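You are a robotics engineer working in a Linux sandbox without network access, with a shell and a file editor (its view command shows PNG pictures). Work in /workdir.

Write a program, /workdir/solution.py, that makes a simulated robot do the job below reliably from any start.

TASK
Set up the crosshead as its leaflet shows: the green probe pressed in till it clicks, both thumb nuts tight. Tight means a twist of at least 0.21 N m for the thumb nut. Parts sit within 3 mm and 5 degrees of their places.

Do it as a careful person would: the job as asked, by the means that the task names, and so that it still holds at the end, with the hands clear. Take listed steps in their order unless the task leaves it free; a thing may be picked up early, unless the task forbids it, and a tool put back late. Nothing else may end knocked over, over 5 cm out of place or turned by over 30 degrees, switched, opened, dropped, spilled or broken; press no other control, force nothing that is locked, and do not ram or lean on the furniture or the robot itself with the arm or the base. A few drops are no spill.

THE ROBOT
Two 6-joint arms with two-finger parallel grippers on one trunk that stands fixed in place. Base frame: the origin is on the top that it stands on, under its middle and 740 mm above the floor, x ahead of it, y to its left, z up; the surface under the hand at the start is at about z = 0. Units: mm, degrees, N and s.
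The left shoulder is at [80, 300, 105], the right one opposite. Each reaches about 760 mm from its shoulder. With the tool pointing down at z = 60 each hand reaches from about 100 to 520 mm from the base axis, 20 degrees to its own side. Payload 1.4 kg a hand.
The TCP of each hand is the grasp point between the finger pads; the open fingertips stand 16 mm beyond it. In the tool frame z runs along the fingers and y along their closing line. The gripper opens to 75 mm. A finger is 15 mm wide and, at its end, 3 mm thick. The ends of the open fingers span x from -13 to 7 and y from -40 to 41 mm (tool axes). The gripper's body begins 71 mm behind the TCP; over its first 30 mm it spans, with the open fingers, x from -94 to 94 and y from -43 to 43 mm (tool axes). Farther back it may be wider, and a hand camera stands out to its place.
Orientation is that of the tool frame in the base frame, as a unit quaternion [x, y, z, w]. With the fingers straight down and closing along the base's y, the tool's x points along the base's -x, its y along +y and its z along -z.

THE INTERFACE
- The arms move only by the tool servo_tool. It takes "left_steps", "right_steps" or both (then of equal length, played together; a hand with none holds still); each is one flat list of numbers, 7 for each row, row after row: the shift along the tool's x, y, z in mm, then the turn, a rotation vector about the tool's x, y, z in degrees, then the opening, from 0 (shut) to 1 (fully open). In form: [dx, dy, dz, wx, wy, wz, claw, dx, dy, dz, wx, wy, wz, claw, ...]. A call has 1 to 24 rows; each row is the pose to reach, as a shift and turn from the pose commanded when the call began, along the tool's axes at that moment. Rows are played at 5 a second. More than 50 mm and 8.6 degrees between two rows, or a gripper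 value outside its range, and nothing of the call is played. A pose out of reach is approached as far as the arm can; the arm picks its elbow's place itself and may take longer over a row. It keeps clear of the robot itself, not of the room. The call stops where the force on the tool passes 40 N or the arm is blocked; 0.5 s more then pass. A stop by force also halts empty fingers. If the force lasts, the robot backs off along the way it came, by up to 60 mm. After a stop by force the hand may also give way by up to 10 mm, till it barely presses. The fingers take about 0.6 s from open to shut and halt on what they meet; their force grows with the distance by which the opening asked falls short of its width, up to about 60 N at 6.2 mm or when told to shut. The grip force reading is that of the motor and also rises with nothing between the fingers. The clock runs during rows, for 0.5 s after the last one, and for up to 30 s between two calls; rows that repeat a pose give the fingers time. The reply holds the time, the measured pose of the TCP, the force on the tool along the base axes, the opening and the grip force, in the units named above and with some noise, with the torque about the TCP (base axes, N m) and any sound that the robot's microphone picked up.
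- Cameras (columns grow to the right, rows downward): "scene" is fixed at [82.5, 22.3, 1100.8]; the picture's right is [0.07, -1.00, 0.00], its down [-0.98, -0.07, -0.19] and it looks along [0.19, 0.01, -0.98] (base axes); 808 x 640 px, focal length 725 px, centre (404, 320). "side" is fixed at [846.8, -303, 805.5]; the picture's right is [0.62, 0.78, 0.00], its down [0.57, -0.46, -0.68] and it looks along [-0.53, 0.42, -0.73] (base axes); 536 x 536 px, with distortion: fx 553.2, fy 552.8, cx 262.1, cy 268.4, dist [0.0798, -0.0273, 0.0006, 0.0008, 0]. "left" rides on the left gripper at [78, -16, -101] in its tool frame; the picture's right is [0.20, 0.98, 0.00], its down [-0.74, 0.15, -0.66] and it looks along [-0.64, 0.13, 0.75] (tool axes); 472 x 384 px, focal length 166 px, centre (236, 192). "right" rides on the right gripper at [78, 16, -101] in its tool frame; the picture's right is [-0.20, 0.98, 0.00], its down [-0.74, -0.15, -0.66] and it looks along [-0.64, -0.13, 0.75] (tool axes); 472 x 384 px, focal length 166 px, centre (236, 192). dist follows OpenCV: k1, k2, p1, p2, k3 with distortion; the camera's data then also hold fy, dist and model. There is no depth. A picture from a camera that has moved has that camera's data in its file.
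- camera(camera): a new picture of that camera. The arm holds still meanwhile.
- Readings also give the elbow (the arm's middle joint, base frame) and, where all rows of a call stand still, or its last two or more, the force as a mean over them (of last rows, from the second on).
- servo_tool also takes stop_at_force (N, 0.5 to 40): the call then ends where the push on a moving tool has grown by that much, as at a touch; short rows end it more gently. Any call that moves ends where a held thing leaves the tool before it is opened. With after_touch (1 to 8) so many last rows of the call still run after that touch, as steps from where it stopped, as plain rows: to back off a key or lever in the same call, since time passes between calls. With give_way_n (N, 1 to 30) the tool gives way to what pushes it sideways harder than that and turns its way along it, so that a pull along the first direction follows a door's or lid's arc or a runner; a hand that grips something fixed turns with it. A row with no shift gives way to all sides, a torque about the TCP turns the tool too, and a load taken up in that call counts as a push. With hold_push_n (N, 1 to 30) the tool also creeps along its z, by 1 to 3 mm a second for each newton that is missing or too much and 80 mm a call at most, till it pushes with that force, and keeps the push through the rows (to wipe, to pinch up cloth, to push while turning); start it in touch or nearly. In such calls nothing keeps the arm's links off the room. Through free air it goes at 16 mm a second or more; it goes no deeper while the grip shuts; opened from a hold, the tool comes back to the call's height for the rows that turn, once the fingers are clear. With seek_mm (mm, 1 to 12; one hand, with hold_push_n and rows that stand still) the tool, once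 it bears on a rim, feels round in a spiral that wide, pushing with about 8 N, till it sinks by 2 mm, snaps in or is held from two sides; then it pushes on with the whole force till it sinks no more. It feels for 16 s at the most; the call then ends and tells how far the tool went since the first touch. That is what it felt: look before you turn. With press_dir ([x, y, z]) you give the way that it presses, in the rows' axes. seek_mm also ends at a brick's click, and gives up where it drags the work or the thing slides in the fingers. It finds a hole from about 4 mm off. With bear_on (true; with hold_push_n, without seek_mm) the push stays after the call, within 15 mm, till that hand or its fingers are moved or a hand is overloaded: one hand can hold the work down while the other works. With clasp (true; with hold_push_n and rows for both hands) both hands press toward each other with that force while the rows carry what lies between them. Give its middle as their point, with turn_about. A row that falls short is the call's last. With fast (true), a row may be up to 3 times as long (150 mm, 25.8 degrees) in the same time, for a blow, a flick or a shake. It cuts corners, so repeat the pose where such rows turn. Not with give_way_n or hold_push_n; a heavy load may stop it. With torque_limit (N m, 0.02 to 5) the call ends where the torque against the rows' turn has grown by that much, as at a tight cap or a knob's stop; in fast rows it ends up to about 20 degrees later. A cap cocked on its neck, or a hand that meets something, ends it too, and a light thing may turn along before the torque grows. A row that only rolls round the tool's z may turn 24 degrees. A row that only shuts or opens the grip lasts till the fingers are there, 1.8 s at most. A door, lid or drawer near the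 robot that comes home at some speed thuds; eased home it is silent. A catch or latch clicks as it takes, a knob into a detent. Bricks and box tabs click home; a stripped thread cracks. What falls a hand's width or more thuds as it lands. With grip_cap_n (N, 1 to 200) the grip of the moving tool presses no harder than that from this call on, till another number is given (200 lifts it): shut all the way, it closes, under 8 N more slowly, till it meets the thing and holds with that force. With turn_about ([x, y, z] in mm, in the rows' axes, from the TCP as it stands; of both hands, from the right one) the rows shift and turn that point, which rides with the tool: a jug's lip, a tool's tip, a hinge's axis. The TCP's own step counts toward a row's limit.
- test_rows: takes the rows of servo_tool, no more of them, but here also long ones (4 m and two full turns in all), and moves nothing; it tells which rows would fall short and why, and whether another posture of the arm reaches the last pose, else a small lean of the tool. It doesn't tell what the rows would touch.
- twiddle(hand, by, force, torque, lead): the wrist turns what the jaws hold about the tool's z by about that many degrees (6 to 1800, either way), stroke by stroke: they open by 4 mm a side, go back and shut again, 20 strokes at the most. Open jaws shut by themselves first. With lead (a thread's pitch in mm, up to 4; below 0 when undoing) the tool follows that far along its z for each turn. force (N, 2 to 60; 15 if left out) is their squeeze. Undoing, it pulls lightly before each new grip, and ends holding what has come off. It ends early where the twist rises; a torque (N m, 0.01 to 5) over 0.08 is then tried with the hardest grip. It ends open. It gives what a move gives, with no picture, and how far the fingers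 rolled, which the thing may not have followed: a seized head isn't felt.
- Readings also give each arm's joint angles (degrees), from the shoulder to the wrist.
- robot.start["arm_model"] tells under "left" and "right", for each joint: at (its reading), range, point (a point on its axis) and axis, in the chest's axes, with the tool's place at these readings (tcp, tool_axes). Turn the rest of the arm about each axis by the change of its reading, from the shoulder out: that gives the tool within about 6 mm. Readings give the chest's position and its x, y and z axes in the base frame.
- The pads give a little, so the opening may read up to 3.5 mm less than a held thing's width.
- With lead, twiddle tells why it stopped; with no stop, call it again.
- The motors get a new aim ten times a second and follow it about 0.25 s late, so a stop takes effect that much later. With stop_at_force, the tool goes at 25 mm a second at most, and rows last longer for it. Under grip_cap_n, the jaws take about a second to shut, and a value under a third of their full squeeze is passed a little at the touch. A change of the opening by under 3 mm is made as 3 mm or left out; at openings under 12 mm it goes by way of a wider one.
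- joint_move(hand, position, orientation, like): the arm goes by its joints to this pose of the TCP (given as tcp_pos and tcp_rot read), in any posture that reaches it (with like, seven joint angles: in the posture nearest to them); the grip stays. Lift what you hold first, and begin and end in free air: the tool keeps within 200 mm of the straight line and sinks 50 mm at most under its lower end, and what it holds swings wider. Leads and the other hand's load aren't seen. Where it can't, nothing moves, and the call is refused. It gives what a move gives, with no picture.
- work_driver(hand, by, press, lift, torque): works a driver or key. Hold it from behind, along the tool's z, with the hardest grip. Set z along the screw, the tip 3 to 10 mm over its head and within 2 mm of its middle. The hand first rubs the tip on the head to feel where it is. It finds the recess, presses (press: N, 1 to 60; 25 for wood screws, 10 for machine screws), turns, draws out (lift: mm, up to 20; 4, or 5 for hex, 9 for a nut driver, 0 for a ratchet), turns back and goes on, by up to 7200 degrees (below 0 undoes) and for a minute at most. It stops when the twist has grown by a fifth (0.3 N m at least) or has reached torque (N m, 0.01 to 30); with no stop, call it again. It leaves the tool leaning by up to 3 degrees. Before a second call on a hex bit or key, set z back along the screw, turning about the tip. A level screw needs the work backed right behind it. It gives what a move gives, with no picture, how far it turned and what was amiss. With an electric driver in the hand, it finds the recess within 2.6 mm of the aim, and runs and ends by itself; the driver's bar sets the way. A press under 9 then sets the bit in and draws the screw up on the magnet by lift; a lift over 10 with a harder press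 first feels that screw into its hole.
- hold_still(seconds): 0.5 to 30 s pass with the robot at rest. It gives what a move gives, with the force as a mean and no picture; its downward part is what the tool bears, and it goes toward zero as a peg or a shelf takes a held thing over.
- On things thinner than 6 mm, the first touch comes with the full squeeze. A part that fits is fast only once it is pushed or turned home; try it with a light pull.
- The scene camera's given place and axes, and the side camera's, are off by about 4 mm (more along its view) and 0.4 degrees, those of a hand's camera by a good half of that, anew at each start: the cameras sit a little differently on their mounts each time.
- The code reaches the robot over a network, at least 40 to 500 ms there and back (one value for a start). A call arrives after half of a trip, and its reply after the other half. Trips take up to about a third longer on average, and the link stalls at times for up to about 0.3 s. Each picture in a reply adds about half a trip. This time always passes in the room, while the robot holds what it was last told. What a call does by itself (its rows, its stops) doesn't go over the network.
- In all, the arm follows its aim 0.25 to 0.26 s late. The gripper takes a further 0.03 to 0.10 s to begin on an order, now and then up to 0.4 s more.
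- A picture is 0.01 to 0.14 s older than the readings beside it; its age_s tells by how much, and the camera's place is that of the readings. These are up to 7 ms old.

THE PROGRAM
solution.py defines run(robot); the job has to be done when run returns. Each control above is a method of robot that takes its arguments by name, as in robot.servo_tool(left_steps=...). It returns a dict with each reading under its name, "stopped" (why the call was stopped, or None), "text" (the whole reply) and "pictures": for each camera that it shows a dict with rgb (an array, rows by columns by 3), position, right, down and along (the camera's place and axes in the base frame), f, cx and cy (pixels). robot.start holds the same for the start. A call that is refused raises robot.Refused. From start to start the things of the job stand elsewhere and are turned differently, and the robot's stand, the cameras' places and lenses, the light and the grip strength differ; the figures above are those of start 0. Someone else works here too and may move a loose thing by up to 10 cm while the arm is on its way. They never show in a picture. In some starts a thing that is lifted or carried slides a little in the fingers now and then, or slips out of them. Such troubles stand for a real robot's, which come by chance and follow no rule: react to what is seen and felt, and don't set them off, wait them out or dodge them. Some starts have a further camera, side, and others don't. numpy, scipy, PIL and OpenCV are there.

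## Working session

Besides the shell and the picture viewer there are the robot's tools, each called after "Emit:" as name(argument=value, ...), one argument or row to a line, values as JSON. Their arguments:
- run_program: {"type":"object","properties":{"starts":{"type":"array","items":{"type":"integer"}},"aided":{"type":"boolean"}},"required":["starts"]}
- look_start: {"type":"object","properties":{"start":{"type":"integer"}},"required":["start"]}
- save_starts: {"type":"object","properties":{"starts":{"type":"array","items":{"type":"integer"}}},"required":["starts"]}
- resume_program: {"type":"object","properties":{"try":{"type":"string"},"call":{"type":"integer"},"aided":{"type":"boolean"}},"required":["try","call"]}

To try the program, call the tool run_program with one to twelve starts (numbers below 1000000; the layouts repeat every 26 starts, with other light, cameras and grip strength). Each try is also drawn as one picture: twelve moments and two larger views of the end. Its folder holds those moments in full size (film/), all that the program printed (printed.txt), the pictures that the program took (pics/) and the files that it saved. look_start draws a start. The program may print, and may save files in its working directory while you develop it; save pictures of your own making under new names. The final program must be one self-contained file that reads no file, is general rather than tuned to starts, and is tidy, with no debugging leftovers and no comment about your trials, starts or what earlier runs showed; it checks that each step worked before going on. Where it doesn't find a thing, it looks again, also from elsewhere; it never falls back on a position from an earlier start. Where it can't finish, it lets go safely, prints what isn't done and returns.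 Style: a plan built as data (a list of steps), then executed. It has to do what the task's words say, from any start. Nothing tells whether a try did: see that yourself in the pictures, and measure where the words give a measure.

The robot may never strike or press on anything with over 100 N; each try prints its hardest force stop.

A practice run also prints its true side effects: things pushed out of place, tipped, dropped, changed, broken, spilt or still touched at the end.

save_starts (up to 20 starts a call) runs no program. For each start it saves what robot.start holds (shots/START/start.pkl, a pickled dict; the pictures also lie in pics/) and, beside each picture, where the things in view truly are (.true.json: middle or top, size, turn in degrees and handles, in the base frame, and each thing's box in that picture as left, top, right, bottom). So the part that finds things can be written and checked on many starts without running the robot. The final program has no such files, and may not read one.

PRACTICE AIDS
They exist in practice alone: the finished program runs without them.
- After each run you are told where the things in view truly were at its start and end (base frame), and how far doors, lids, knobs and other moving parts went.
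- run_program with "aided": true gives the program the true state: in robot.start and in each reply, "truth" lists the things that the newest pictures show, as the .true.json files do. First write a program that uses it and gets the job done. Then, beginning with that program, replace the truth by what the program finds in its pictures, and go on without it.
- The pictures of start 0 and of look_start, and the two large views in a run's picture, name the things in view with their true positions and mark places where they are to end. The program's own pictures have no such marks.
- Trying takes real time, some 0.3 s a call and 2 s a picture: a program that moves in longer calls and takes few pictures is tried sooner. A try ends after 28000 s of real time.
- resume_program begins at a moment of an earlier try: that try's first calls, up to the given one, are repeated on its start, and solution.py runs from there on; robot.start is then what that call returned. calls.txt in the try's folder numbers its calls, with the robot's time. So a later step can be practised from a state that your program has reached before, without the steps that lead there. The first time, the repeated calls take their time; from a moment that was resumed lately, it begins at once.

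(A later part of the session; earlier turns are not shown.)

```bash
cd /workdir; cat src/f_survey.py src/g_planning.py
```

```text
# ---------------------------------------------------------------- finding things by their colours

TABLE_COLOUR = np.array([0.66, 1.0, 0.83], np.float32)
BACKDROPS = ("table", "ground", "dim")
STANDING, LYING = np.eye(4), pose(about(1, 84.5), (-29, 0, 4.6))
LEANING = pose(about(1, 36))


def ramp(x, low, high):
    return np.clip((x - low) / (high - low), 0, 1)


def colour_maps(view, covered=()):
    """How much each pixel looks like each material; spheres in `covered` blank out the arms."""
    r, g, b = np.moveaxis(view.rgb, -1, 0)
    table = (g > 1.25 * r) & (g > 1.05 * b) & (g < 2 * r)
    glare = ramp(np.minimum(r, g), 205, 235) * ramp(b / (r + 1), 0.97, 0.88)
    typical = np.median(view.rgb[table], 0) if table.any() else 100 * TABLE_COLOUR
    r, g, b = np.moveaxis(view.rgb / typical * TABLE_COLOUR + 0.02, -1, 0)
    grey = (r + g + b) / 3
    solid, warm, blue = ramp(r / g, 0.74, 0.86), ramp(b / r, 0.9, 0.76), ramp(b / g, 1.15, 1.35)
    green = ramp(b / g, 0.76, 0.68) * ramp(r / g, 0.76, 0.66)
    plain = solid * (1 - warm) * (1 - blue)
    brightest = cv2.dilate(grey, np.ones((7, 7)))
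    maps = {"solid": solid, "warm": np.maximum(warm * solid, glare), "blue": blue, "green": green,
            "table": (1 - solid) * (1 - blue) * (1 - green), "cold": 1 - warm * ramp(grey, 0.5, 1),
            "steel": plain * ramp(grey, 0.6, 0.9), "black": solid * (1 - warm) * ramp(grey, 1.5, 1.2),
            "white": solid * ramp(b / r, 0.6, 0.72) * ramp(grey, 0.9, 1.2),
            "hole": ramp(grey / brightest, 0.85, 0.6), "shade": ramp(grey / brightest, 0.9, 0.75),
            "face": ramp(grey / brightest, 0.55, 0.75)}
    maps["dim"], maps["ground"] = 1 - maps["white"], maps["table"] + 0.8 * blue
    seen = np.ones(grey.shape, np.float32)
    for x, y, z, radius in covered:
        point = carry(inverse(view.T), (x, y, z))
        if point[2] > radius:
            cv2.circle(seen, np.round(view.pixels(point)).astype(int), int(radius * view.focal[0] / point[2]), 0, -1)
    seen[[0, -1]] = seen[:, [0, -1]] = 0
    return {name: (m * seen + 0.5 * (1 - seen) * (name in BACKDROPS)).astype(np.float32) for name, m in maps.items()}


def circles(z, *radii):
    return np.vstack([r * spokes(12) + z * UP for r in radii])


def border(z, a, b):
    return np.vstack([lattice((-a, a), np.linspace(-b, b, 5), [z]), lattice(np.linspace(-a, a, 5), (-b, b), [z])])


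@dataclass
class Look:
    """How a thing looks when it rests in one way: zones of (material, points, share expected)."""

    kind: str
    zones: list
    rest: np.ndarray = field(default_factory=lambda: STANDING)
    yaws: tuple = (0,)
    stride: float = 1.2


LOOKS = [
    Look("sleeve", [("steel", circles(40, 17, 24), 1), ("ground", circles(40, 32), 0.7), ("hole", circles(30, 1), 0.7)]),
    Look("guider", [("warm", circles(20, 7, 13), 0.9), ("ground", circles(20, 20), 0.7), ("face", circles(20, 13), 0.9),
                    ("shade", circles(28, 5), 0.8)]),
    Look("ring", [("warm", circles(16, 18.5, 24), 1), ("ground", circles(16, 32), 0.7), ("cold", circles(16, 4, 11), 0.8)]),
    Look("carrier", [("black", circles(22, 19, 24), 1), ("ground", circles(14, 35), 0.9), ("shade", circles(22, 14), 0.4)]),
    Look("die", [("steel", circles(17, 13), 0.9), ("steel", circles(26, 5), 0.9), ("ground", circles(17, 21), 0.8)]),
    Look("heater", [("white", circles(58, 1, 5.5), 1), ("face", circles(58, 1), 1), ("dim", circles(56, 12.5), 0.7),
                    ("ground", circles(50, 16), 0.45)]),
    Look("probe", [("green", circles(46, 1, 4), 1), ("warm", circles(24, 14), 0.55)], flat(0, 0, 0, 22)),
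    Look("plate", [("black", lattice((-53, -30, -18, 18, 30, 53), (-15, 15), [10]), 1), ("ground", border(5, 64, 28), 0.9),
                   ("ground", circles(5, 4), 0.8)], yaws=range(0, 180, 6), stride=3),
    Look("collar", [("steel", circles(9, 7.7), 0.9), ("hole", circles(9, 1), 1), ("ground", circles(9, 15), 0.8)]),
    Look("nut", [("warm", circles(14, 7, 12), 1), ("face", circles(14, 7, 11), 1), ("hole", circles(14, 1), 1),
                 ("ground", circles(14, 20), 0.7)]),
    Look("heater", [("white", lattice([-4], (-4, 4), (41, 47, 54)), 1), ("solid", lattice([-4], [0], (4, 12, 20, 28)), 0.8),
                    ("ground", lattice([0], (-9.5, 9.5), (2, 12, 22)), 0.9), ("ground", lattice([0], (-13, 13), (42, 54)), 0.9),
                    ("ground", lattice([0], (-3, 3), (-6, 65)), 0.9)], LYING, range(0, 360, 8), 2),
]
BLOCK_LOOK = Look("block", [("steel", lattice((-52, -27, 27, 52), (-52, -25, 25, 52), [TOP]), 1), ("blue", border(10, 67, 79), 0.5),
                            ("table", border(10, 100, 94), 0.8), ("face", border(TOP, 54, 54), 1)], yaws=range(0, 180, 5), stride=4)
RACK_LOOK = Look("rack", [("warm", lattice((-12, 12), np.linspace(-98, 98, 8), [44]), 1), ("table", border(30, 34, 116), 0.8)],
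                 yaws=range(0, 180, 4), stride=5)
LEAFLET_LOOK = Look("leaflet", [("white", lattice([0], np.linspace(-200, 200, 9), (8, 50)), 0.8),
                                ("table", lattice([0], np.linspace(-200, 200, 9), (-10, -25)), 0.9),
                                ("table", lattice([0], (-235, -222, 222, 235), (5, 20, 35)), 0.9),
                                ("hole", lattice([0], np.linspace(-190, 190, 20), np.linspace(20, 160, 8)), 0.12)],
                    LEANING, range(0, 360, 3), 8)


def likeness(view, maps, look, places, yaw):
    """Of many places on the table, those where a thing of this look may stand, with their scores."""
    scores, eye = np.ones(len(places)), inverse(view.T)
    for material, points, share in look.zones:
        local = carry(flat(0, 0, yaw) @ look.rest, points) @ eye[:3, :3].T
        value = sample(maps[material], view.pixels(carry(eye, places)[:, None] + local)).mean(1) / share
        scores = scores * (np.minimum(value, 1) + 0.1 * value) / 1.1
        places, scores = places[scores > 0.25], scores[scores > 0.25]
        if not len(places):
            break
    return places, scores


def spot(view, maps, look, count=8):
    """The best places for a look, as (score, pose), best first."""
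    material, points, _ = look.zones[0]
    anchor = carry(look.rest, points[0])
    rows, columns = np.nonzero(maps[material] > 0.5)
    hits = view.on_level(np.c_[columns, rows].astype(float), anchor[2])
    hits = hits[(np.abs(hits[:, 0] - 350) < 550) & (np.abs(hits[:, 1]) < 1100)]
    cells = np.round(hits[:, :2] / look.stride) @ (1, 1j)
    hits = hits[np.unique(cells, return_index=True)[1]]
    hits = hits[near_table(view, maps, hits, look)]
    found = []
    for yaw in look.yaws if len(hits) else ():
        places, scores = likeness(view, maps, look, hits - about(2, yaw) @ anchor, yaw)
        found += [(score, place, yaw) for score, place in zip(scores, places)]
    best = []
    for score, place, yaw in sorted(found, key=lambda f: -f[0]):
        T = flat(place[0], place[1], yaw) @ look.rest
        if all(norm(T[:2, 3] - other[:2, 3]) > 15 for _, other in best):
            best.append((score, T))
        if len(best) == count:
            break
    return best


def near_table(view, maps, points, look):
    """Which points show close enough to the table's colour to be the rim of a thing."""
    away = cv2.distanceTransform((maps["ground"] < 0.75).astype(np.uint8), cv2.DIST_L2, 3)
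    return sample(away, view.project(points)) * norm(points - view.T[:3, 3], axis=1) / view.focal[0] < 15 + 8 * look.stride


def blank(view, maps, thing):
    """Takes a known thing out of the colour maps, but for the block's base, against which parts still show."""
    for piece in thing.shape.pieces[:1 if thing.kind == "leaflet" else None]:
        if piece[:, 2].max() > 10 or thing.kind != "block":
            outline = cv2.convexHull(view.project(carry(thing.T, piece)).round().astype(np.int32))
            for name, m in maps.items():
                cv2.fillConvexPoly(m, outline, 0.7 * (name in BACKDROPS))


def spot_parts(view, maps, kinds, hiders):
    """What may be loose parts of these kinds."""
    for look in LOOKS:
        shape, spread = SHAPES[look.kind], np.array([3, 3, 0, 0, 0, 5 * (len(look.yaws) > 1)])
        for score, T in spot(view, maps, look, 14) if look.kind in kinds else ():
            options = dict(pivot=pose(p=T[:3, 3]), others=hiders)
            fit = fit_shape(view, shape, T, spread, **options)
            if score > 0.6 > fit.agreement:
                fit = search_shape(view, shape, T, spread, shifts(T, 4, 1), 0.8, 2, reaches=(1.5, 1.5), **options)
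            yield Thing(look.kind, shape, fit.T, trust=score * min(1, fit.agreement / 0.7))


def shows_bare(view, maps, part, hiders):
    """Whether a view shows bare table where a part should be."""
    look = next(look for look in LOOKS if look.kind == part.kind and lying(look.rest) == lying(part.T))
    points = (carry(part.T, look.zones[0][1])[:, None] + circles(0, 0, 6)[11:]).reshape(-1, 3)
    uv = view.project(points)
    if not view.inside(uv).all() or sample(maps["table"], uv).mean() < 0.9:
        return False
    return not view.hidden(points[::13], hiders, 5).any()


def overlap(a, b):
    """Whether two things stand too close to be both real."""
    inner = carry(inverse(a.T) @ b.T, (b.shape.hull - b.shape.middle) * 0.7 + b.shape.middle)
    return a.shape.distance(inner).min() < 0 or norm((a.place - b.place)[:2]) < (32 if a.kind == b.kind else 15)
# ---------------------------------------------------------------- planning grasps and ways

GRIPS = {  # width between the pads, height of the fingertips over the part's foot
    "sleeve": (54, 32), "guider": (30, 12), "ring": (54, 3), "carrier": (54, 8), "die": (32, 10.5),
    "heater": (16, 40), "probe": (14, 35), "plate": (42, 2), "collar": (22, 2), "nut": (30, 5.5)}
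OTHER_GRIPS = {"heater": [(0, 0, 6)], "plate": [(x, 0, 0) for x in (-38, -20, 20, 38)]}  # shifts of the fingertips
BANKS = (0, 10, -10, 20, -20)  # tilts of the closing line, for parts that level fingers cannot get at
CRUISE_FLOOR = 70.0


def grasp(kind, place, tilt, heading):
    """The tool's pose that holds an upright part standing at a place. Leaning fingers reach past its axis."""
    R, t = tool_turn(tilt, heading), np.radians(np.asarray(tilt, float))[..., None]
    past = 6.5 * np.sign(t) * (np.cos(t) - np.cos(2 * t)) * about(2, heading)[..., 0]
    return pose(R, place + past + (GRIPS[kind][1] + 6.5 * np.abs(np.sin(t))) * UP - R @ (-1, 0, TIP))


def lying(T):
    return T[2, 2] < 0.7


def at_rest(T):
    """How a part stands once it is let go in a stance."""
    return T if lying(T) else level(T)


def grips(kind, fine, seating, flat_out):
    """Poses of the tool in the frame of a part that it holds, and how awkward each is.

    A part that is only to be moved may be held off its middle, and from any side if it lies flat.
    The more the hand leans, the worse its camera sees a thin part meet its hole.
    """
    loose = fine and not (seating and kind == "plate")
    tilts = np.arange(-130, 131, 5.0) if flat_out else np.arange(-45, 68, 2.5) if fine else np.arange(-10, 66, 5.0)
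    places = np.array([(0, 0, 0), *(OTHER_GRIPS.get(kind, ()) if loose else ())], float)
    awkward = np.abs(tilts - 10) / 10 + np.maximum(-10 - tilts, 0) / 6
    awkward += 4 * (tilts > 62) * flat_out
    awkward += np.maximum(tilts - 45, 0) / 1.2 * (seating and kind in ("heater", "probe"))
    awkward = norm(places, axis=1)[:, None] / 6 + np.minimum(awkward, 9 if flat_out else 99)
    return np.concatenate([grasp(kind, place, tilts, 0) for place in places]), awkward.ravel()


def is_round(thing):
    """Whether a thing, as it rests, looks alike from all sides."""
    return not thing.shape.boxes and not lying(thing.T)


def stances(thing, step, banks=(0,)):
    """The part's frame, turned in each way in which the fingers can close on it; a bank tips it as they do."""
    if not is_round(thing):
        return thing.T @ pose(about(2, np.array([0.0, 180.0])))
    R = (thing.T[:3, :3] @ about(2, np.arange(0, 360, step)) @ about(0, np.array(banks, float)[:, None])).reshape(-1, 3, 3)
    waist = (GRIPS[thing.kind][1] + 8) * UP
    return pose(R, thing.place + waist - R @ waist)


def holding(stance, grip):
    """The tool's pose on a part, with the fingertips kept off the table."""
    T = stance @ grip
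    lowest = (T[..., 2, :] @ np.array([(-6, 0, TIP, 1), (6.5, 0, TIP, 1)]).T).min(-1)
    return pose(p=np.maximum(2 - lowest, 0)[..., None] * UP) @ T


def lift_height(thing):
    """How far the fingers rise from a grasp to stand clear over the part, and the part over its hole."""
    return max(thing.shape.height - GRIPS[thing.kind][1], min(thing.place[2], 36)) + 14


def rate(arm, poses, opening, rise, things):
    """What it costs to work at tool poses and come to them from above; infinite where it cannot be done."""
    q = arm.posture(np.array([raised(poses, h) for h in (0, min(12, rise), (12 + rise) / 2, rise)]))
    slack = arm.chain.slack(q).min(0)
    costs, able = np.full(slack.shape, np.inf), slack > 2
    if able.any():
        q = q[:, able]
        spheres = arm.spheres(q, opening)
        gaps, own = clearance(spheres, things), arm.chain.self_gap(q).min(0)
        gaps[0] = np.where(gaps[0] > 0, clearance(spheres[0][:, spheres[0, 0, :, 3] > 11], things), -1)
        cost = 25 / (slack[able] + 1) + np.maximum(11 - gaps.min(0), 0) + np.maximum(25 - own, 0) / 4
        cost += (np.abs(q[0, :, 5]) + np.abs(q[0, :, 4] - 90)) / 90
        costs[able] = np.where((gaps.min(0) > 0) & (gaps[0] > 3) & (own > -25), cost, np.inf)
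    for failed in arm.failures:
        alike = (poses[..., :3, :3] * failed[:3, :3]).sum((-1, -2)) > 2.8
        costs += 6 * (alike & (norm(poses[..., :3, 3] - failed[:3, 3], axis=-1) < 70))
    return costs


class Site:
    """The ways in which an arm can hold a part in one place: a cost for each grip and each stance."""

    def __init__(self, arm, stands, holds, opening, rise, things):
        self.arm, self.stands, self.tools = arm, stands, holding(stands, holds[:, None])
        self.costs = rate(arm, self.tools, min(opening, OPENING), rise, things)
        self.costs += 30 * np.abs(stands[:, 2, 1])

    def stance(self, grip):
        """The best stance for a grip; None if the robot refuses it, and then it is struck out."""
        best = self.costs[grip].argmin()
        if self.arm.reaches(self.tools[grip, best]):
            return self.stands[best]
        self.costs[grip, best] = np.inf
        return None


def cruise_postures(arm, ends):
    """Postures high over the table to pass through between two others."""
    found = []
    for q in ends:
        reach = norm((arm.chain.forward(q)[:3, 3] - arm.chain.base)[:2])
        for radius, height in itertools.product((reach, 0.5 * reach + 90, 170), (150, 220, 300)):
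            R = tool_turn(np.array([0, 10, 20, 30, 45, 60]), 0)
            options = arm.chain.backward(pose(R, arm.chain.base * (1, 1, 0) + (radius, 0, height)))
            found += [(q[0], *o[1:5], q[5]) for o in options[arm.chain.slack(options) > 4][:1]]
    return found


def headroom(arm, q, things):
    """The nearest posture straight above another in which the hand has some room all round."""
    above = arm.posture(pose(p=np.arange(10, 71, 10.0)[:, None] * UP) @ arm.forward(q))
    postures = np.vstack([q, above[np.cumprod(arm.chain.slack(above) > 1.5) > 0]])
    return postures[np.minimum(clearance(arm.body(postures), things), 13).argmax()]


def route(arm, goal, things):
    """Postures that lead the arm and what it holds to a goal, clear of the things and no farther out than needed."""
    nodes = np.array([arm.q, headroom(arm, goal, things), *cruise_postures(arm, (arm.q, goal))])
    poses = arm.forward(nodes)
    lengths = np.maximum(np.abs(nodes[:, None] - nodes).max(-1), norm(poses[:, None, :3, 3] - poses[:, :3, 3], axis=-1) / 4)
    at_ends = np.minimum(clearance(arm.body(nodes[:2]), things), arm.chain.self_gap(nodes[:2]))
    farthest = max(norm((poses[:2, :3, 3] - arm.chain.base)[:, :2], axis=1).max() + 30, 360)

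    @functools.lru_cache(maxsize=None)
    def room(i, j, doubt):
        q = np.linspace(nodes[i], nodes[j], int(lengths[i, j] / 2.5) + 2)
        spheres, tool = arm.body(q), arm.forward(q)[:, None, :3, 3]
        away = norm(tool - poses[:2, :3, 3], axis=-1)
        aside = norm((tool - poses[:2, :3, 3])[..., :2], axis=-1).min(1)
        if ((spheres[..., 2] - spheres[..., 3]).min(1) < np.minimum(aside - 10, CRUISE_FLOOR)).any():
            return -1.0
        if norm((tool - arm.chain.base)[..., :2], axis=-1).max() > farthest:
            return -1.0
        gaps = np.minimum(clearance(spheres + (0, 0, 0, doubt), things), arm.chain.self_gap(q))
        return np.where(gaps < (at_ends - doubt - 2 + away / 8).min(1), gaps, 40).min()

    ways = [(0, *via, 1) for count in range(3) for via in itertools.permutations(range(2, len(nodes)), count)]
    ways.sort(key=lambda way: sum(lengths[leg] + 3 for leg in zip(way, way[1:])))
    for doubt, margin in ((arm.doubt, 24), (0, 24), (0, 14), (0, 6)):
        for way in ways:
            if all(room(*leg, doubt) > margin for leg in zip(way, way[1:])):
                return [*nodes[list(way[1:])], goal]
    raise Trouble(f"no clear way for the {arm.side} arm")
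```

```bash
cd /workdir; cat src/h_work.py src/z_plan.py src/c_sight.py
```

```text
# ---------------------------------------------------------------- seating parts and turning nuts

PECKS = [(0, 0), (0, 0), (1.8, 0), (-1.8, 0), (0, 1.4), (0, -1.4), (3.6, 0), (-3.6, 0),
         (1.8, 1.4), (-1.8, -1.4), (1.8, -1.4), (-1.8, 1.4)]
CLICKS = {"snap", "click"}
PITCH = 1.25    # of the studs' thread
NUT_GRIP = 7.0  # how much lower than for carrying a nut is gripped for turning
TIGHT = 0.45    # N m, well over the least that is asked, as it is felt through the joints


@dataclass(frozen=True)
class Seat:
    """Where a part belongs in the block's frame. The other heights count from there."""

    kind: str
    place: tuple
    entry: float       # where the part meets its hole or stud
    rise: float        # where it hangs clear over everything
    rest: float = 0.0  # where it comes to rest before it is pressed or screwed home

    def frame(self, block):
        return block @ flat(*self.place[:2], 90, self.place[2])


@dataclass
class Hold:
    """A way to move a part: the arm, the tool's pose in the part's frame, and the part's stance at either end."""

    cost: float
    arm: Arm
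    thing: Thing
    grip: np.ndarray
    take: np.ndarray
    put: np.ndarray = None


class Insertion:
    """Brings a held part over its seat, finds the way in by light touches, and pushes it home."""

    def __init__(self, job, seat, hold):
        self.job, self.seat, self.arm, self.block = job, seat, hold.arm, job.block.T
        self.turn = pose(seat.frame(self.block)[:3, :3].T @ hold.put[:3, :3])
        self.drift = np.array([2.3 * hold.grip[0, 2], 0])  # a part that lands slides on, as the wrist gives

    @property
    def frame(self):
        return self.seat.frame(self.block) @ self.turn

    @property
    def foot(self):
        return carry(inverse(self.frame), self.arm.foot)

    def aim(self, x, y, height):
        return self.frame @ flat(x, y, 0, height) @ inverse(self.arm.grip)

    def look(self, learn=False):
        if self.arm.guessing:
            raise Trouble(f"the hand met something over the {self.seat.kind}'s seat")
        view, self.block = self.job.see_block(self.arm, learn)
        return view

    def touch(self, spot, reach):
        """Comes down on a spot near the seat's axis, and follows the part down for as long as it sinks."""
        arm, seat, (x, y) = self.arm, self.seat, spot - self.drift
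        if self.foot[2] < seat.entry + 2:
            arm.line(self.aim(*self.foot[:2], seat.entry + 5), 6, free=False)
        if norm(self.foot[:2] - (x, y)) > 1.5:
            arm.line(self.aim(x, y, seat.entry + 5))
        arm.settle(self.aim(x, y, seat.entry + 2.5), arm.grip[:3, 3])
        dbg("above", x, y, self.foot - seat.entry * UP)
        arm.line(self.aim(x, y, seat.entry - reach), 2, free=False)
        dbg("peck", self.foot - seat.entry * UP, arm.load(arm.foot))
        if self.foot[2] > seat.entry - 1:
            self.drift = np.clip(self.drift + 0.4 * (self.foot[:2] - spot - 0.4 * self.drift), -2.5, 2.5)
        for _ in range(8):
            before = self.foot[2]
            if seat.rest + 1 < before < seat.entry - 3.5:
                stride = min(2 * (seat.entry - before), 20)
                arm.line(self.aim(*self.foot[:2], max(before - stride, seat.rest - 3)), 4, free=False)
            if before - self.foot[2] < 2:
                arm.bear(arm.foot, 5)
            dbg("sank", self.foot - seat.entry * UP, arm.load(arm.foot))
            if before - self.foot[2] < 0.7 or self.foot[2] < seat.rest - 8 or arm.guessing:
                break

    def run(self):
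        """Ends with the part home, or so far in that it slides home once it is let go."""
        job, seat, arm = self.job, self.seat, self.arm
        job.travel(arm, self.aim(0, 0, seat.rise))
        job.check_grip(arm, self.look(learn=True))
        arm.line(self.aim(0, 0, seat.entry + 4), 4)
        self.look()
        # A shallow seat shows only by feel: against the height felt in the touch before, the first one beside it.
        shallow, gauged = seat.entry - seat.rest < 4, False
        home = max(min(seat.rest + 3.5, (seat.rest + seat.entry) / 2), seat.entry - 7)
        for count, spot in enumerate(np.array([(0, 4.2)] * shallow + PECKS, float)):
            self.touch(spot, 3.5 if count else 4.5)
            sank = gauged and self.foot[2] < seat.entry - 0.4
            view = self.look()
            dbg("stopped at", self.foot, self.drift)
            if self.foot[2] < seat.rest - 6:
                raise Trouble(f"the {seat.kind} finds nothing to rest on")
            if sank if shallow else self.foot[2] < home:
                arm.bear(arm.foot, 1)
                return
            gauged = abs(self.foot[2] - seat.entry) < 5
            job.check_grip(arm, view, self.frame[2, 3] + seat.entry + 0.7 if gauged else None)
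            gauged &= abs(self.foot[2] - seat.entry - 0.7) < 0.3
            dbg("slid", self.foot - seat.entry * UP)
        raise Trouble(f"the {seat.kind} does not go in")


class Wrench:
    """A hand that stands over a nut and turns it in strokes about the upright, between two headings."""

    def __init__(self, arm, place, tilt, first, last):
        self.arm, self.place, self.tilt, self.first, self.last = arm, place, tilt, first, last
        self.middle, self.gripped = (first + last) / 2, False

    @property
    def heading(self):
        return self.middle + wrap(bearing(self.arm.pose[:, 1]) - 90 - self.middle)

    @property
    def twist(self):
        return -self.arm.load(self.place)[5]

    def swing(self, heading, pace):
        headings = np.linspace(self.heading, heading, int(abs(heading - self.heading) / pace) + 2)[1:]
        return self.arm.follow(self.arm.posture(grasp("nut", self.place, self.tilt, headings)), free=False, fast=True)

    def swing_open(self, heading):
        self.arm.set_opening(46)
        self.arm.anchor()
        if self.swing(heading, 22):
            raise Trouble("the hand met something by the nut")

    def regrip(self, force):
        """Lets go, swings back, by whole flats of the nut if it can, and grips; returns whether it has the nut."""
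        back = self.first + 2 - self.heading
        heading = self.heading + (back // 45 * 45 if self.gripped and back > 45 else back - 2)
        self.swing_open(heading)
        self.arm.settle(grasp("nut", self.place, self.tilt, heading), tolerance=1.5)
        self.gripped = True
        self.arm.set_opening(0, grip_cap_n=force)
        return 25 < self.arm.width < 32

    def turn(self, degrees, pace):
        """Turns clockwise as far as asked or as the stroke goes; returns how far."""
        before = self.heading
        self.swing(max(before - degrees, self.last), pace)
        return before - self.heading

    def tighten(self, drag):
        """One stroke with the full grip; returns whether the twist beyond the joints' drag came to stay high."""
        if not self.regrip(200):
            raise Trouble("the fingers missed the nut")
        twists = [0.13] * 3
        while self.heading > self.last + 3 and min(twists[-3:]) < TIGHT and len(twists) < 150:
            if max(twists[-2:]) < 0.1:
                self.turn(12, 4)
            else:
                self.arm.bear(self.place, 0, drag + min(twists[-1] + 0.3, TIGHT + 0.2), rows=2)
            if self.arm.guessing:
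                return twists[-1] > 0.75 * TIGHT
            twists.append(self.twist - drag)
            dbg("twist", self.heading, self.arm.width, twists[-1], self.arm.reply[self.arm.side + "_wrist_torque"][2])
        self.arm.bear(self.place)
        return min(twists[-3:]) >= TIGHT

    def leave(self):
        self.swing_open(self.middle)
        self.arm.withdraw(30)
# ---------------------------------------------------------------- the plan


@dataclass(frozen=True)
class Step:
    title: str
    action: object
    arguments: tuple = ()


def fitting(*seats):
    return [Step(f"fit the {seat.kind}", Job.fit, (seat,)) for seat in seats]


PROBE = Seat("probe", (*PROBE_HOLE, 46), 24, 35, 15)
NUTS = [Seat("nut", (x, y, 140), 10, 22, 7) for x, y in STUDS]
PLAN = [
    Step("lift the hands", Job.unfold),
    Step("find the crosshead", Job.find_fixtures),
    Step("find the parts", Job.find_parts),
    *(Step(f"calibrate the {side} arm", Job.calibrate, (side,)) for side in ("right", "left")),
    *fitting(Seat("sleeve", (0, 0, 40), 30, 42),
             Seat("guider", (0, 0, 68.5), 11.5, 24),
             Seat("ring", (0, 0, 80), 8.5, 40),
             Seat("carrier", (0, 0, 90), 6, 32),
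             Seat("die", (0, 0, 104), 8, 20),
             *(Seat("heater", (x, y, 32.5), 37.5, 49) for x, y in HEATER_HOLES),
             PROBE),
    Step("press the probe in", Job.press, (PROBE,)),
    *fitting(Seat("plate", (0, 0, 121), 29, 40),
             *(Seat("collar", (x, y, 131), 19, 30) for x, y in STUDS)),
    *(step for nut in NUTS for step in (*fitting(nut), Step("run the nut down", Job.run_down, (nut,)))),
    *(Step("tighten the nut", Job.tighten, (nut,)) for nut in (NUTS[1], NUTS[0], NUTS[1])),
    Step("clear the hands", Job.clear_way),
]


def run(robot):
    job = Job(robot)
    for done, step in enumerate(PLAN):
        if trouble := job.perform(step):
            job.withdraw()
            print(f"Stopped: {trouble}. Not done: {', '.join(left.title for left in PLAN[done:])}.")
            return
    print("The crosshead is set up.")
# ---------------------------------------------------------------- pictures


def sample(image, uv, mode=cv2.INTER_LINEAR):
    """The image's values at an array of pixel positions."""
    shape = uv.shape[:-1]
    uv = uv.reshape(-1, 2).astype(np.float32)
    grid = np.resize(uv, (len(uv) // 1024 + 1, 1024, 2))
    values = cv2.remap(image, grid, None, mode, borderMode=cv2.BORDER_REPLICATE)
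    return values.reshape((-1,) + image.shape[2:])[:len(uv)].reshape(shape + image.shape[2:])


def camera_pose(picture):
    u, _, v = np.linalg.svd(np.array([picture[k] for k in ("right", "down", "along")], float).T)
    return pose(u @ v, picture["position"])


class View:
    """A picture, the best known pose of its camera, and the solids that hide part of it."""

    def __init__(self, picture, T, hiders=()):
        self.T, self.hiders = T, list(hiders)
        self.focal = np.array([picture["f"], picture.get("fy", picture["f"])])
        self.centre = np.array([picture["cx"], picture["cy"]]) - 0.5
        rgb = np.asarray(picture["rgb"], np.float32)
        if picture.get("dist") is not None:
            K = np.array([[self.focal[0], 0, self.centre[0]], [0, self.focal[1], self.centre[1]], [0, 0, 1]])
            rgb = cv2.undistort(rgb, K, np.array(picture["dist"], float))
        self.rgb = cv2.GaussianBlur(rgb, (0, 0), 0.6)
        r, g, b = np.moveaxis(self.rgb, -1, 0)
        self.tones = np.dstack([(r + g + b) / 3, 1.3 * (r - g), 0.6 * (r + g) - 1.2 * b])
        self.size = np.array(rgb.shape[1::-1])

    def pixels(self, points):
        """Pixel positions of points of the camera's frame."""
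        return self.centre + self.focal * points[..., :2] / np.maximum(points[..., 2:], 1)

    def project(self, points):
        return self.pixels(carry(inverse(self.T), points))

    def inside(self, uv, border=3):
        return ((uv > border) & (uv < self.size - 1 - border)).all(-1)

    def on_level(self, uv, z):
        """Where the rays through pixels meet a level plane."""
        rays = np.concatenate([(uv - self.centre) / self.focal, np.ones_like(uv[..., :1])], -1) @ self.T[:3, :3].T
        return self.T[:3, 3] + rays * (z - self.T[2, 3]) / np.minimum(rays[..., 2:], -1e-3)

    def hidden(self, points, solids, margin):
        """Which points of the base frame lie behind one of the solids, given as (shape, pose)."""
        eye = self.T[:3, 3]
        rays, length = unit(eye - points), norm(eye - points, axis=1)
        found = np.zeros(len(points), bool)
        for shape, T in solids:
            middle, reach = carry(T, shape.middle), shape.reach + max(margin, 0)
            along = ((middle - points) * rays).sum(1)
            near = (norm(middle - points - along[:, None] * rays, axis=1) < reach) & (along > -reach) & ~found
            if near.any():
                s = along[near, None] + np.arange(-reach, reach, 2.0)
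                d = shape.distance(carry(inverse(T), points[near, None] + s[..., None] * rays[near, None]))
                found[near] = ((d < np.minimum(margin, s / 3 - 0.7)) & (s > 0) & (s < length[near, None] - 20)).any(1)
        return found


@dataclass
class Fit:
    """Where a shape and its pivot were seen, and how well its edges agreed with the picture."""

    T: np.ndarray
    pivot: np.ndarray
    agreement: float
    count: int
    information: np.ndarray


class Outline:
    """The edges of a shape that a view should show if the shape stood near a pose."""

    def __init__(self, view, shape, T, others=()):
        points, tangents, contrasts = shape.edges(carry(inverse(T), view.T[:3, 3]))
        placed = carry(T, points)
        seen = view.inside(view.project(placed)) & ~view.hidden(placed, [(shape, T)], -0.3)
        seen &= ~view.hidden(placed, [*view.hiders, *others], 1.5)
        self.view, self.points, self.tangents, self.contrasts = view, points[seen], tangents[seen], contrasts[seen]

    def at(self, T):
        """Pixel positions and normals of the edges, for one pose of the shape or many."""
        M = inverse(self.view.T) @ T
        R = np.swapaxes(M[..., :3, :3], -1, -2)
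        points = self.points @ R + M[..., None, :3, 3]
        uv = self.view.pixels(points)
        along = unit(self.view.pixels(points + 0.1 * self.tangents @ R) - uv)
        return uv, np.stack([-along[..., 1], along[..., 0]], -1)

    def strength(self, step):
        """Edge strength of steps in tone across the edges (first axis: the edges)."""
        contrast = self.contrasts.reshape((-1,) + (1,) * (step.ndim - 2))
        return np.where(contrast == 0, norm(step, axis=-1), contrast * step[..., 0])

    def scores(self, poses, blur):
        """How well each pose lays the edges on steps of the picture, from 0 to 1."""
        tones = cv2.GaussianBlur(self.view.tones, (0, 0), blur)
        uv, normal = (np.swapaxes(a, 0, 1) for a in self.at(poses))
        along = normal[..., ::-1] * (1, -1)
        across, beside = (sample(tones, uv + blur * d) - sample(tones, uv - blur * d) for d in (normal, along))
        return np.tanh(np.maximum(self.strength(across) - norm(beside, axis=-1), 0) / 18).mean(0)

    def measure(self, T, reach):
        """For each edge point the offset of the nearest clear step, and whether there is one."""
        uv, normal = self.at(T)
        s = np.arange(-reach - 1, reach + 1.01, 0.5)
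        tones = sample(self.view.tones, uv[:, None] + normal[:, None] * s[:, None], cv2.INTER_CUBIC)
        g, s = self.strength(tones[:, 2:] - tones[:, :-2]), s[2:-2]
        before, peak, after = g[:, :-2], g[:, 1:-1], g[:, 2:]
        merit = np.where((peak >= before) & (peak > after), np.minimum(peak, 12 + 0.3 * peak), 0)
        i, k = np.arange(len(g)), (merit * np.exp(-(s / reach) ** 2)).argmax(1)
        before, peak, after = before[i, k], peak[i, k], after[i, k]
        offset = s[k] + 0.25 * np.clip((before - after) / np.minimum(before - 2 * peak + after, -1e-6), -1, 1)
        return uv + normal * offset[:, None], normal, np.where(merit[i, k] > 4, np.minimum(peak / 15, 1), 0)


def fit_shape(view, shape, T, spread, pivot=None, start=None, others=(), reaches=(3, 2, 1.5, 1.5)):
    """Fits a shape's edges to a view.

    The shape is expected at T, give or take `spread` along and about the axes of `pivot`.
    """
    pivot = T if pivot is None else pivot
    tail, spread = inverse(pivot) @ T, np.maximum(spread, 1e-3)
    x = np.zeros(6) if start is None else untwist(inverse(pivot) @ start @ inverse(tail))
    outline = Outline(view, shape, pivot @ twist(x) @ tail, others)
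    if len(outline.points) < 12:
        return Fit(T, pivot, 0.0, 0, np.zeros((6, 6)))
    for reach in reaches:
        target, normal, weight = outline.measure(pivot @ twist(x) @ tail, reach)
        for scale in (reach / 2, reach / 3, reach / 4):
            poses = np.array([pivot @ twist(x + d) @ tail for d in np.vstack([np.zeros(6), 0.01 * np.eye(6)])])
            errors = ((outline.at(poses)[0] - target) * normal).sum(-1)
            error, J = errors[0], (errors[1:] - errors[0]).T / 0.01
            w = weight / (1 + (error / scale) ** 2) ** 2
            information = J.T @ (w[:, None] * J)
            x = x - np.linalg.solve(information + np.diag(spread ** -2.0), J.T @ (w * error) + x / spread ** 2)
    agreement = float(np.mean(np.sqrt(weight) * (np.abs(error) < 0.7)))
    return Fit(pivot @ twist(x) @ tail, pivot @ twist(x), agreement, len(error), information)


def shifts(T, span, step, yaws=(0,), plane=np.eye(4)):
    """Poses round T, shifted along the x and y axes of a plane."""
    offsets = np.arange(-span, span + 0.1, step)
    turns = pose(about(2, np.array(yaws, float)) @ T[:3, :3], T[:3, 3])
    return (pose(p=lattice(offsets, offsets, [0]) @ plane[:3, :3].T)[:, None] @ turns).reshape(-1, 4, 4)


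def search_shape(view, shape, T, spread, guesses, blur=1.2, tries=3, **options):
    """Fits a shape from the best few of many guessed poses."""
    outline = Outline(view, shape, T, options.get("others", ()))
    if len(outline.points) < 12:
        return Fit(T, T, 0.0, 0, np.zeros((6, 6)))
    scores, middles = outline.scores(guesses, blur), view.project(guesses[:, :3, 3])
    fits = []
    for _ in range(tries):
        best = scores.argmax()
        fits.append(fit_shape(view, shape, T, spread, start=guesses[best], **options))
        scores[norm(middles - middles[best], axis=1) < 2.5 * blur] = -1
    return max(fits, key=lambda f: f.agreement * min(1, f.count / (0.7 * len(outline.points))))
```

```bash
cd /workdir; sed -n 1,330p src/i_job.py
```

```text
# ---------------------------------------------------------------- the job

PARKED = np.array([0.0, -15, 57, -30, 90, 0])  # upright over the base, out of the other arm's way
FOLDED = [np.array([swing, -35, 88, 81, 90, 0.0]) for swing in (-75, -140, 0)]  # close over the base, hiding little
PART_COUNTS = {"heater": 4, "collar": 2, "nut": 2}
EASY = 14.0         # the cost up to which a hold is taken without a closer search
SURE = 0.6          # the trust from which a part is not looked for any further
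RAKE_LENGTH = 36.0


class Job:
    """What is known of the table, and the steps that can be done on it."""

    def __init__(self, robot):
        self.robot = robot
        self.arms = [Arm(robot, side) for side in ("left", "right")]
        self.things = [Thing("post", POST, np.eye(4), True)]
        self.things += [Thing("base", ARM_BASE, flat(*arm.chain.base[:2]), True) for arm in self.arms]
        self.block, self.table, self.doubts = None, None, []
        self.seated, self.turned, self.drag = {}, {}, {}

    def known(self, *kinds):
        return [t for t in self.things if t.kind in kinds]

    def loose(self, kind):
        """The parts of a kind that are left to fit; one that sticks on the block goes before the others."""
        parts = [t for t in self.known(kind) if not t.fixed]
        return [t for t in parts if t.place[2] > 30] or [t for t in parts if t.trust > SURE] or parts

    def sure_of(self, kind):
        return any(t.trust > SURE for t in self.loose(kind))

    def others(self, *things):
        return [t for t in self.things if t not in things]

    def solids(self, *things):
        """What may stand between a hand camera and these things."""
        return [(t.shape, t.T) for t in self.known(*SHAPES, "block", "rack") if t not in things]

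    def doubted(self, thing):
        """How often a close look has failed to find such a thing in this place."""
        return sum(t.kind == thing.kind and lying(t.T) == lying(thing.T) and norm(t.place - thing.place) < 25
                   for t in self.doubts)

    # ------------------------------------------------------------ keeping the arms out of the way

    def unfold(self):
        """Lifts both hands from where they start, swinging aside first if the leaflet is in the way."""
        view, maps = self.overview(self.robot.start["pictures"]["scene"])
        leaflets = [Thing("leaflet", LEAFLET, T) for score, T in spot(view, maps, LEAFLET_LOOK, 1) if score > 0.85]
        for arm in self.arms:
            starts = [np.r_[arm.q[0] + swing, arm.q[1:]] for swing in (0, 7, -7)]
            ways = [[q, np.r_[q[0], -20, q[2:]], np.r_[q[0], FOLDED[0][1:]], FOLDED[0]] for q in starts]
            gaps = [clearance(arm.spheres(np.linspace(*way[:2], 20), OPENING), leaflets).min() for way in ways]
            dbg("unfold", gaps)
            arm.sweep(ways[np.minimum(gaps, 8).argmax()])

    def move(self, arm, goal, opening=None):
        """Brings an arm to a posture. It first rises to where its fingers have room, and only then sets them."""
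        things, before = self.others(arm.held), arm.opening
        arm.opening = max(before, opening or 0)
        above = headroom(arm, arm.q, things)
        arm.opening = before
        if norm(above - arm.q) > 0:
            arm.sweep([above])
        arm.opening = min(opening or before, OPENING)
        arm.sweep(route(arm, goal, things))

    def travel(self, arm, T, opening=None):
        self.move(arm, arm.posture(T), opening)

    def clear_way(self, worker=None, posture=PARKED):
        """Parks the arms that do not work, the one that reaches out farther first."""
        for arm in sorted(self.arms, key=lambda arm: -norm((arm.pose[:3, 3] - arm.chain.base)[:2]) + arm.pose[2, 3]):
            if arm is not worker and np.abs(arm.q - posture).max() > 4:
                self.move(arm, posture)

    # ------------------------------------------------------------ looking over the table

    def picture(self, camera):
        return self.robot.camera(camera=camera)["pictures"][camera]

    def colours(self, view):
        covered = []
        for arm in self.arms:
            shoulder, elbow, _, _ = arm.chain.links(arm.q)
            covered += [*arm.spheres(arm.q, arm.opening), *((*p, 50) for p in np.linspace(shoulder, elbow, 6))]
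        return colour_maps(view, covered)

    def overview(self, picture, align=False):
        """The view of a fixed camera and its colour maps; `align` corrects the camera's place by the block."""
        view = View(picture, camera_pose(picture))
        if align:
            T = self.block.T
            fit = search_shape(view, BLOCK, T, np.array([20, 20, 5, 0, 0, 1]), shifts(T, 30, 2), reaches=(4, 3, 2, 1.5))
            view.T = (T @ inverse(fit.T) if fit.agreement > 0.5 else np.eye(4)) @ view.T
        return view, self.colours(view)

    def overviews(self):
        """Views of the table from the fixed cameras with the arms here and there, and how far each is trusted."""
        for posture in FOLDED:
            self.clear_way(posture=posture)
            view, maps = self.overview(self.picture("scene"))
            if posture is FOLDED[0]:
                self.table = view, maps["table"].copy()
            yield view, maps, 1.0
            if "side" in self.robot.start["pictures"] and self.block and posture is FOLDED[1]:
                yield *self.overview(self.picture("side"), align=True), 0.8

    def close_views(self):
        """Views of the table from the hands' cameras."""
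        for arm in self.arms:
            self.clear_way(arm)
            for reach, headings in ((400, range(-80, 81, 32)), (200, range(80, -81, -40))):
                for heading in np.array(headings, float):
                    place = arm.chain.base * (1, 1, 0) + about(2, heading) @ (reach, 0, 160)
                    q = arm.posture(pose(tool_turn(reach / 20, heading), place))
                    if arm.chain.slack(q) < 2 or norm((place - self.block.place)[:2]) > 420:
                        continue
                    if min(clearance(arm.spheres(q, OPENING), self.things), arm.chain.self_gap(q)) > 25:
                        self.move(arm, q)
                        view = arm.look()
                        yield view, self.colours(view), 0.8

    def find_fixtures(self):
        """Finds the block, the probe's rack and the leaflet."""
        for view, maps, _ in self.overviews():
            for _, T in spot(view, maps, BLOCK_LOOK, 1) if self.block is None else ():
                fits = [fit_shape(view, BLOCK, T @ flat(0, 0, yaw), np.array([5, 5, 0, 0, 0, 4]), reaches=(4, 3, 2, 1.5))
                        for yaw in (0, 90, 180, 270)]
                darkness = [sample(maps["hole"], view.project(carry(f.T, (*PROBE_HOLE, TOP)))[None])[0] for f in fits]
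                dbg("block", [f.agreement for f in fits], darkness)
                fit = fits[int(np.argmax([f.agreement + 0.2 * dark for f, dark in zip(fits, darkness)]))]
                if fit.agreement > 0.5:
                    self.block = Thing("block", BLOCK, fit.T, True)
                    self.things.append(self.block)
            for look, shape in ((RACK_LOOK, RACK), (LEAFLET_LOOK, LEAFLET)):
                for score, T in spot(view, maps, look, 1) if not self.known(look.kind) else ():
                    dbg(look.kind, score, T[:2, 3], bearing(T[:, 0]))
                    self.things += [Thing(look.kind, shape, T, True)] * int(score > 0.55)
            if len(self.known("block", "rack", "leaflet")) == 3:
                break
        if self.block is None:
            raise Trouble("the crosshead's block is not in sight")

    def candidates(self, view, maps, kinds):
        """What may be loose parts in a view."""
        furniture = [t for t in self.things if t.fixed and t.kind != "rack"]
        for thing in furniture:
            blank(view, maps, thing)
        return [part for part in spot_parts(view, maps, kinds, self.solids())
                if min(norm((part.place - arm.chain.base)[:2]) for arm in self.arms) < 850
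                and min(t.shape.distance(carry(inverse(t.T), part.place + 5 * UP)) for t in furniture) > 0]

    def gather(self, views, seen, found, kept):
        """Takes in view after view; after each it notes the likeliest parts so far and yields the least trust in them."""
        missing = {kind: PART_COUNTS.get(kind, 1) - sum(t.kind == kind for t in kept) for kind in SHAPES}
        for view, maps, trust in views:
            self.things, chosen = kept, []
            seen.append((view, maps))
            for part in self.candidates(view, maps, [kind for kind in SHAPES if missing[kind]]):
                part.trust *= trust * 0.4 ** self.doubted(part)
                found.append(part)
            for part in sorted(found, key=lambda t: -t.trust):
                wanted = part.trust > 0.25 and sum(t.kind == part.kind for t in chosen) < missing[part.kind]
                if wanted and not any(overlap(t, part) for t in chosen):
                    chosen += [part] * all(not shows_bare(*other, part, self.solids()) for other in seen)
            self.things = kept + chosen
            dbg("found", len(chosen), "of", sum(missing.values()), *[(t.kind, round(float(t.trust), 2), t.place[:2].round().tolist()) for t in chosen])
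            yield min([t.trust for t in chosen], default=1) * (len(chosen) == sum(missing.values()))

    def find_parts(self, needed=None):
        """Looks for the loose parts anew, from one place after another while some are missing or doubtful.

        The hands go searching only for the kind that is needed now.
        """
        notes = [], [], [t for t in self.things if t.fixed or t.place[2] > 30]
        any(trust > SURE for trust in self.gather(self.overviews(), *notes))
        if needed and not self.sure_of(needed):
            any(self.sure_of(needed) for _ in self.gather(self.close_views(), *notes))

    # ------------------------------------------------------------ looking closely

    def locate(self, arm, view, thing, span):
        """Fits a thing's edges to a hand camera's view, searching `span` mm round its known place."""
        hiders = self.solids(thing, arm.held)
        hiders += [(arm.held.shape, arm.pose @ arm.grip)] if arm.held else []
        step = max(norm(view.T[:3, 3] - carry(thing.T, thing.shape.middle)) / view.focal[0], span / 24)
        yaws = (-4, 0, 4) if span > 10 and not is_round(thing) else (0,)
        if thing is self.block:
            spread, plane = np.array([span] * 3 + [span / 6] * 2 + [4]), view.T
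        else:
            spread, plane = np.array([span, span, min(span, 8), 1, 1, 4]), view.T if span < 20 else np.eye(4)
        fit = search_shape(view, thing.shape, thing.T, spread, shifts(thing.T, span, step, yaws, plane), others=hiders,
                           pivot=level(thing.T), reaches=(4, 3, 2, 1.5, 1.5) if span > 30 else (3, 2, 1.5, 1.5))
        dbg_fit("locate " + thing.kind, view, thing.shape, fit, hiders)
        return fit

    def viewpoints(self, arm, point, distances):
        """Safe postures from which the hand camera sees a point."""
        R = tool_turn(np.array([5.0, 20, 35, 50])[:, None], np.arange(0, 360, 20.0)).reshape(-1, 1, 3, 3)
        aims = lattice((15, 70), (-35, 35), distances)
        q = arm.posture(pose(R, point - (R @ aims[..., None])[..., 0])).reshape(-1, 6)
        q = q[(arm.chain.slack(q) > 6) & (arm.chain.self_gap(q) > 25)]
        return q[clearance(arm.spheres(q, OPENING) + (0, 0, 0, arm.doubt), self.things) > 32]

    def calibrate(self, side):
        """Learns how an arm truly moves from views of the block."""
        arm, top = next(arm for arm in self.arms if arm.side == side), carry(self.block.T, TOP * UP)
        self.clear_way(arm)
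        visited, mounted = [arm.posture(T) for T in arm.failures], False
        for _ in range(9):
            options = self.viewpoints(arm, top, (130, 180))
            if len(options) < 12:
                options = self.viewpoints(arm, top, (130, 180, 230, 280, 330))
            if not len(options) or len(arm.sightings) >= 6:
                break
            apart = norm((options[:, None] - (visited or [np.median(options, 0)])) * (2, 1.5, 1, 1, 1, 0.5), axis=-1).min(1)
            visited.append(options[apart.argmax() if visited else apart.argmin()])
            self.move(arm, visited[-1])
            view = arm.look()
            mounted = mounted or arm.find_mount(view)
            for span in (15, 40) if arm.sightings else (40, 70, 110):
                fit = self.locate(arm, view, self.block, span)
                if fit.agreement > 0.55:
                    arm.calibrate(view, self.block, fit)
                    dbg("calibrated", arm.side, mounted, arm.offsets, 100 * (arm.gains - 1), untwist(arm.stand), arm.mount[:3, 3])
                    break
        if len(arm.sightings) < 3:
            raise Trouble(f"the {side} hand's camera does not find the block")

    def see_block(self, arm, learn=True):
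        """A view from the hand, and where the block stands for this arm in this posture."""
        view = arm.look()
        fit = self.locate(arm, view, self.block, 6)
        if fit.agreement > 0.5 and learn:
            arm.calibrate(view, self.block, fit)
            fit = self.locate(arm, view, self.block, 3)
        return view, fit.T if fit.agreement > 0.5 else self.block.T

    def sight(self, arm, thing, landmark, span):
        """Looks at a loose part and notes where it stands; returns whether its place is in view at all."""
        view = arm.look()
        fit = self.locate(arm, view, thing, span)
        if not fit.count:
            return False
        if fit.agreement < 0.6:
            fit = max(fit, self.locate(arm, view, thing, 1.4 * span + 6), key=lambda f: f.agreement)
        if fit.agreement < 0.52:
            self.things.remove(thing)
            self.doubts.append(thing)
            raise Trouble(f"the {thing.kind} is not where it was seen")
        seen = inverse(view.T) @ fit.T
        arm.calibrate(view, landmark, fit)
        spread = np.array([10, 10, 0.3, 0, 0, 0 if is_round(thing) else 6])
        fit = fit_shape(view, thing.shape, thing.T, spread, level(thing.T), view.T @ seen, self.solids(thing))
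        dbg("sighted", thing.kind, (view.T @ seen)[:3, 3], fit.T[:3, 3], fit.agreement)
        thing.T, thing.trust = raised(fit.T, thing.place[2] - fit.T[2, 3]), 1.0
        return True

    def in_sight(self, arm, q, thing):
        """Whether the hand's camera has a free view of a thing, for many postures."""
        cameras, top = arm.forward(q) @ arm.mount, thing.place + 10 * UP
        x, y, z = (inverse(cameras) @ np.r_[thing.place, 1]).T[:3]
        rays = top + np.linspace(0.05, 1, 30)[:, None] * (cameras[:, None, :3, 3] - top)
        free = clearance(np.concatenate([rays, 0 * rays[..., :1]], -1), self.known("leaflet", "block", "rack")) > 3
        return (y > -0.9 * z) & (np.abs(x) < z) & (free | (thing.place[2] > 15)), y < -0.25 * z

    def close_in(self, arm, thing, aim, opening, rise):
        """Brings the hand over a part, looking from a little way off and from there; aim() is its pose at the part."""
        self.clear_way(arm)
        landmark, span = Thing(thing.kind, thing.shape, level(thing.T)), 45 if self.doubted(thing) else 26
        offsets = [radius * side + up * UP for up in (95, 75, 55) for radius in (70, 40) for side in spokes(8)]
        postures = arm.posture(pose(p=np.array(offsets)) @ aim())
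        postures = postures[(arm.chain.slack(postures) > 3) & (arm.chain.self_gap(postures) > 25)]
        free, off_fingers = self.in_sight(arm, postures, thing)
        sighted = False
        for q in postures[free & off_fingers & (clearance(arm.spheres(postures, OPENING), self.things) > 22)][:3]:
            self.move(arm, q, OPENING)
            if sighted := self.sight(arm, thing, landmark, span):
                break
        self.travel(arm, raised(aim(), rise), opening)
        if sighted and self.in_sight(arm, arm.q[None], thing)[0].all():
            self.sight(arm, thing, landmark, 7)
        elif not sighted and not self.sight(arm, thing, landmark, span):
            raise Trouble(f"the {thing.kind} is hidden from the hand's camera")

    def check_grip(self, arm, view, floor=None):
        """Sees how the part lies in the fingers; `floor` is the height that its foot rests on, if it does."""
        T, shape, ray = arm.pose @ arm.grip, arm.held.shape, unit(arm.foot - view.T[:3, 3])
        view.hiders, others = [(Jaws(GRIPS[arm.held.kind][0] + 3), arm.pose)], self.solids(arm.held)
        pivot, spread = pose(T[:3, :3], carry(arm.pose, (TIP - 3) * UP)), np.array([2.5, 0.7, 1, 0.5, 0.7, 0.5])
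        if floor is not None and ray[2] < -0.3:
            pivot = T = shifted(T, ray * np.clip((floor - arm.foot[2]) / ray[2], -6, 6))
            spread = np.array([3, 0.7, 0.1, 0.5, 1, 0.5])
        fit = search_shape(view, shape, T, spread, shifts(T, 3.2, 0.8), pivot=pivot, others=others)
        dbg_fit("grip " + arm.held.kind, view, shape, fit, others)
        if fit.agreement < 0.6 and floor is None:
            slides = np.array([pivot @ twist((x, 0, z, 0, turn, 0)) @ inverse(pivot) @ T
                               for x, z, turn in lattice(range(-8, 9), range(-9, 10), range(-24, 25, 4))])
            slid = search_shape(view, shape, T, np.array([4, 1, 4, 1, 10, 1]), slides, tries=5, pivot=pivot, others=others)
            dbg_fit("slid " + arm.held.kind, view, shape, slid, others)
            fit = slid if slid.agreement > max(fit.agreement + 0.22, 0.65) else fit
        arm.grip = inverse(arm.pose) @ (fit.T if fit.agreement > 0.45 else T)

    def inspect(self, arm, seat, expected):
        """How well the part shows over its seat, and how high."""
        view, block = self.see_block(arm, learn=False)
        shape, frame, hiders = SHAPES[seat.kind], seat.frame(block), self.solids(self.seated[seat])
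        fits = [fit_shape(view, shape, raised(frame, height), np.array([0.4, 0.4, 1.5, 0.3, 0.3, 0.5]), others=hiders)
                for height in np.arange(expected % 3, seat.entry + 3, 3.0)]
        heights = np.array([fit.T[2, 3] - frame[2, 3] for fit in fits])
        best = np.argmax([fit.agreement for fit in fits] - 0.12 * (np.abs(heights - expected) > 3))
        dbg_fit("inspect " + seat.kind, view, shape, fits[best], hiders)
        dbg("verified", seat.kind, fits[best].agreement, fits[best].count, heights[best] - expected, [f.agreement for f in fits])
        return fits[best].agreement, heights[best]

    def confirm(self, arm, seat, expected):
        """How high over its seat the part stands, seen from elsewhere if need be. A part that is gone is loose again."""
        (agreement, height), visited = self.inspect(arm, seat, expected), [arm.q]
        while agreement < 0.5 and len(visited) < 4:
            options = self.viewpoints(arm, seat.frame(self.block.T)[:3, 3] + 15 * UP, (110, 150))
            options = options[norm(options[:, None] - visited, axis=-1).min(1) > 40]
            if not len(options):
                break
            steepness = -(arm.forward(options) @ arm.mount)[:, 2, 2]
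            visited.append(options[np.argmin(norm(options - arm.q, axis=1) - 150 * steepness)])
            self.move(arm, visited[-1], OPENING)
            agreement, height = max((agreement, height), self.inspect(arm, seat, expected))
        if agreement < 0.38:
```

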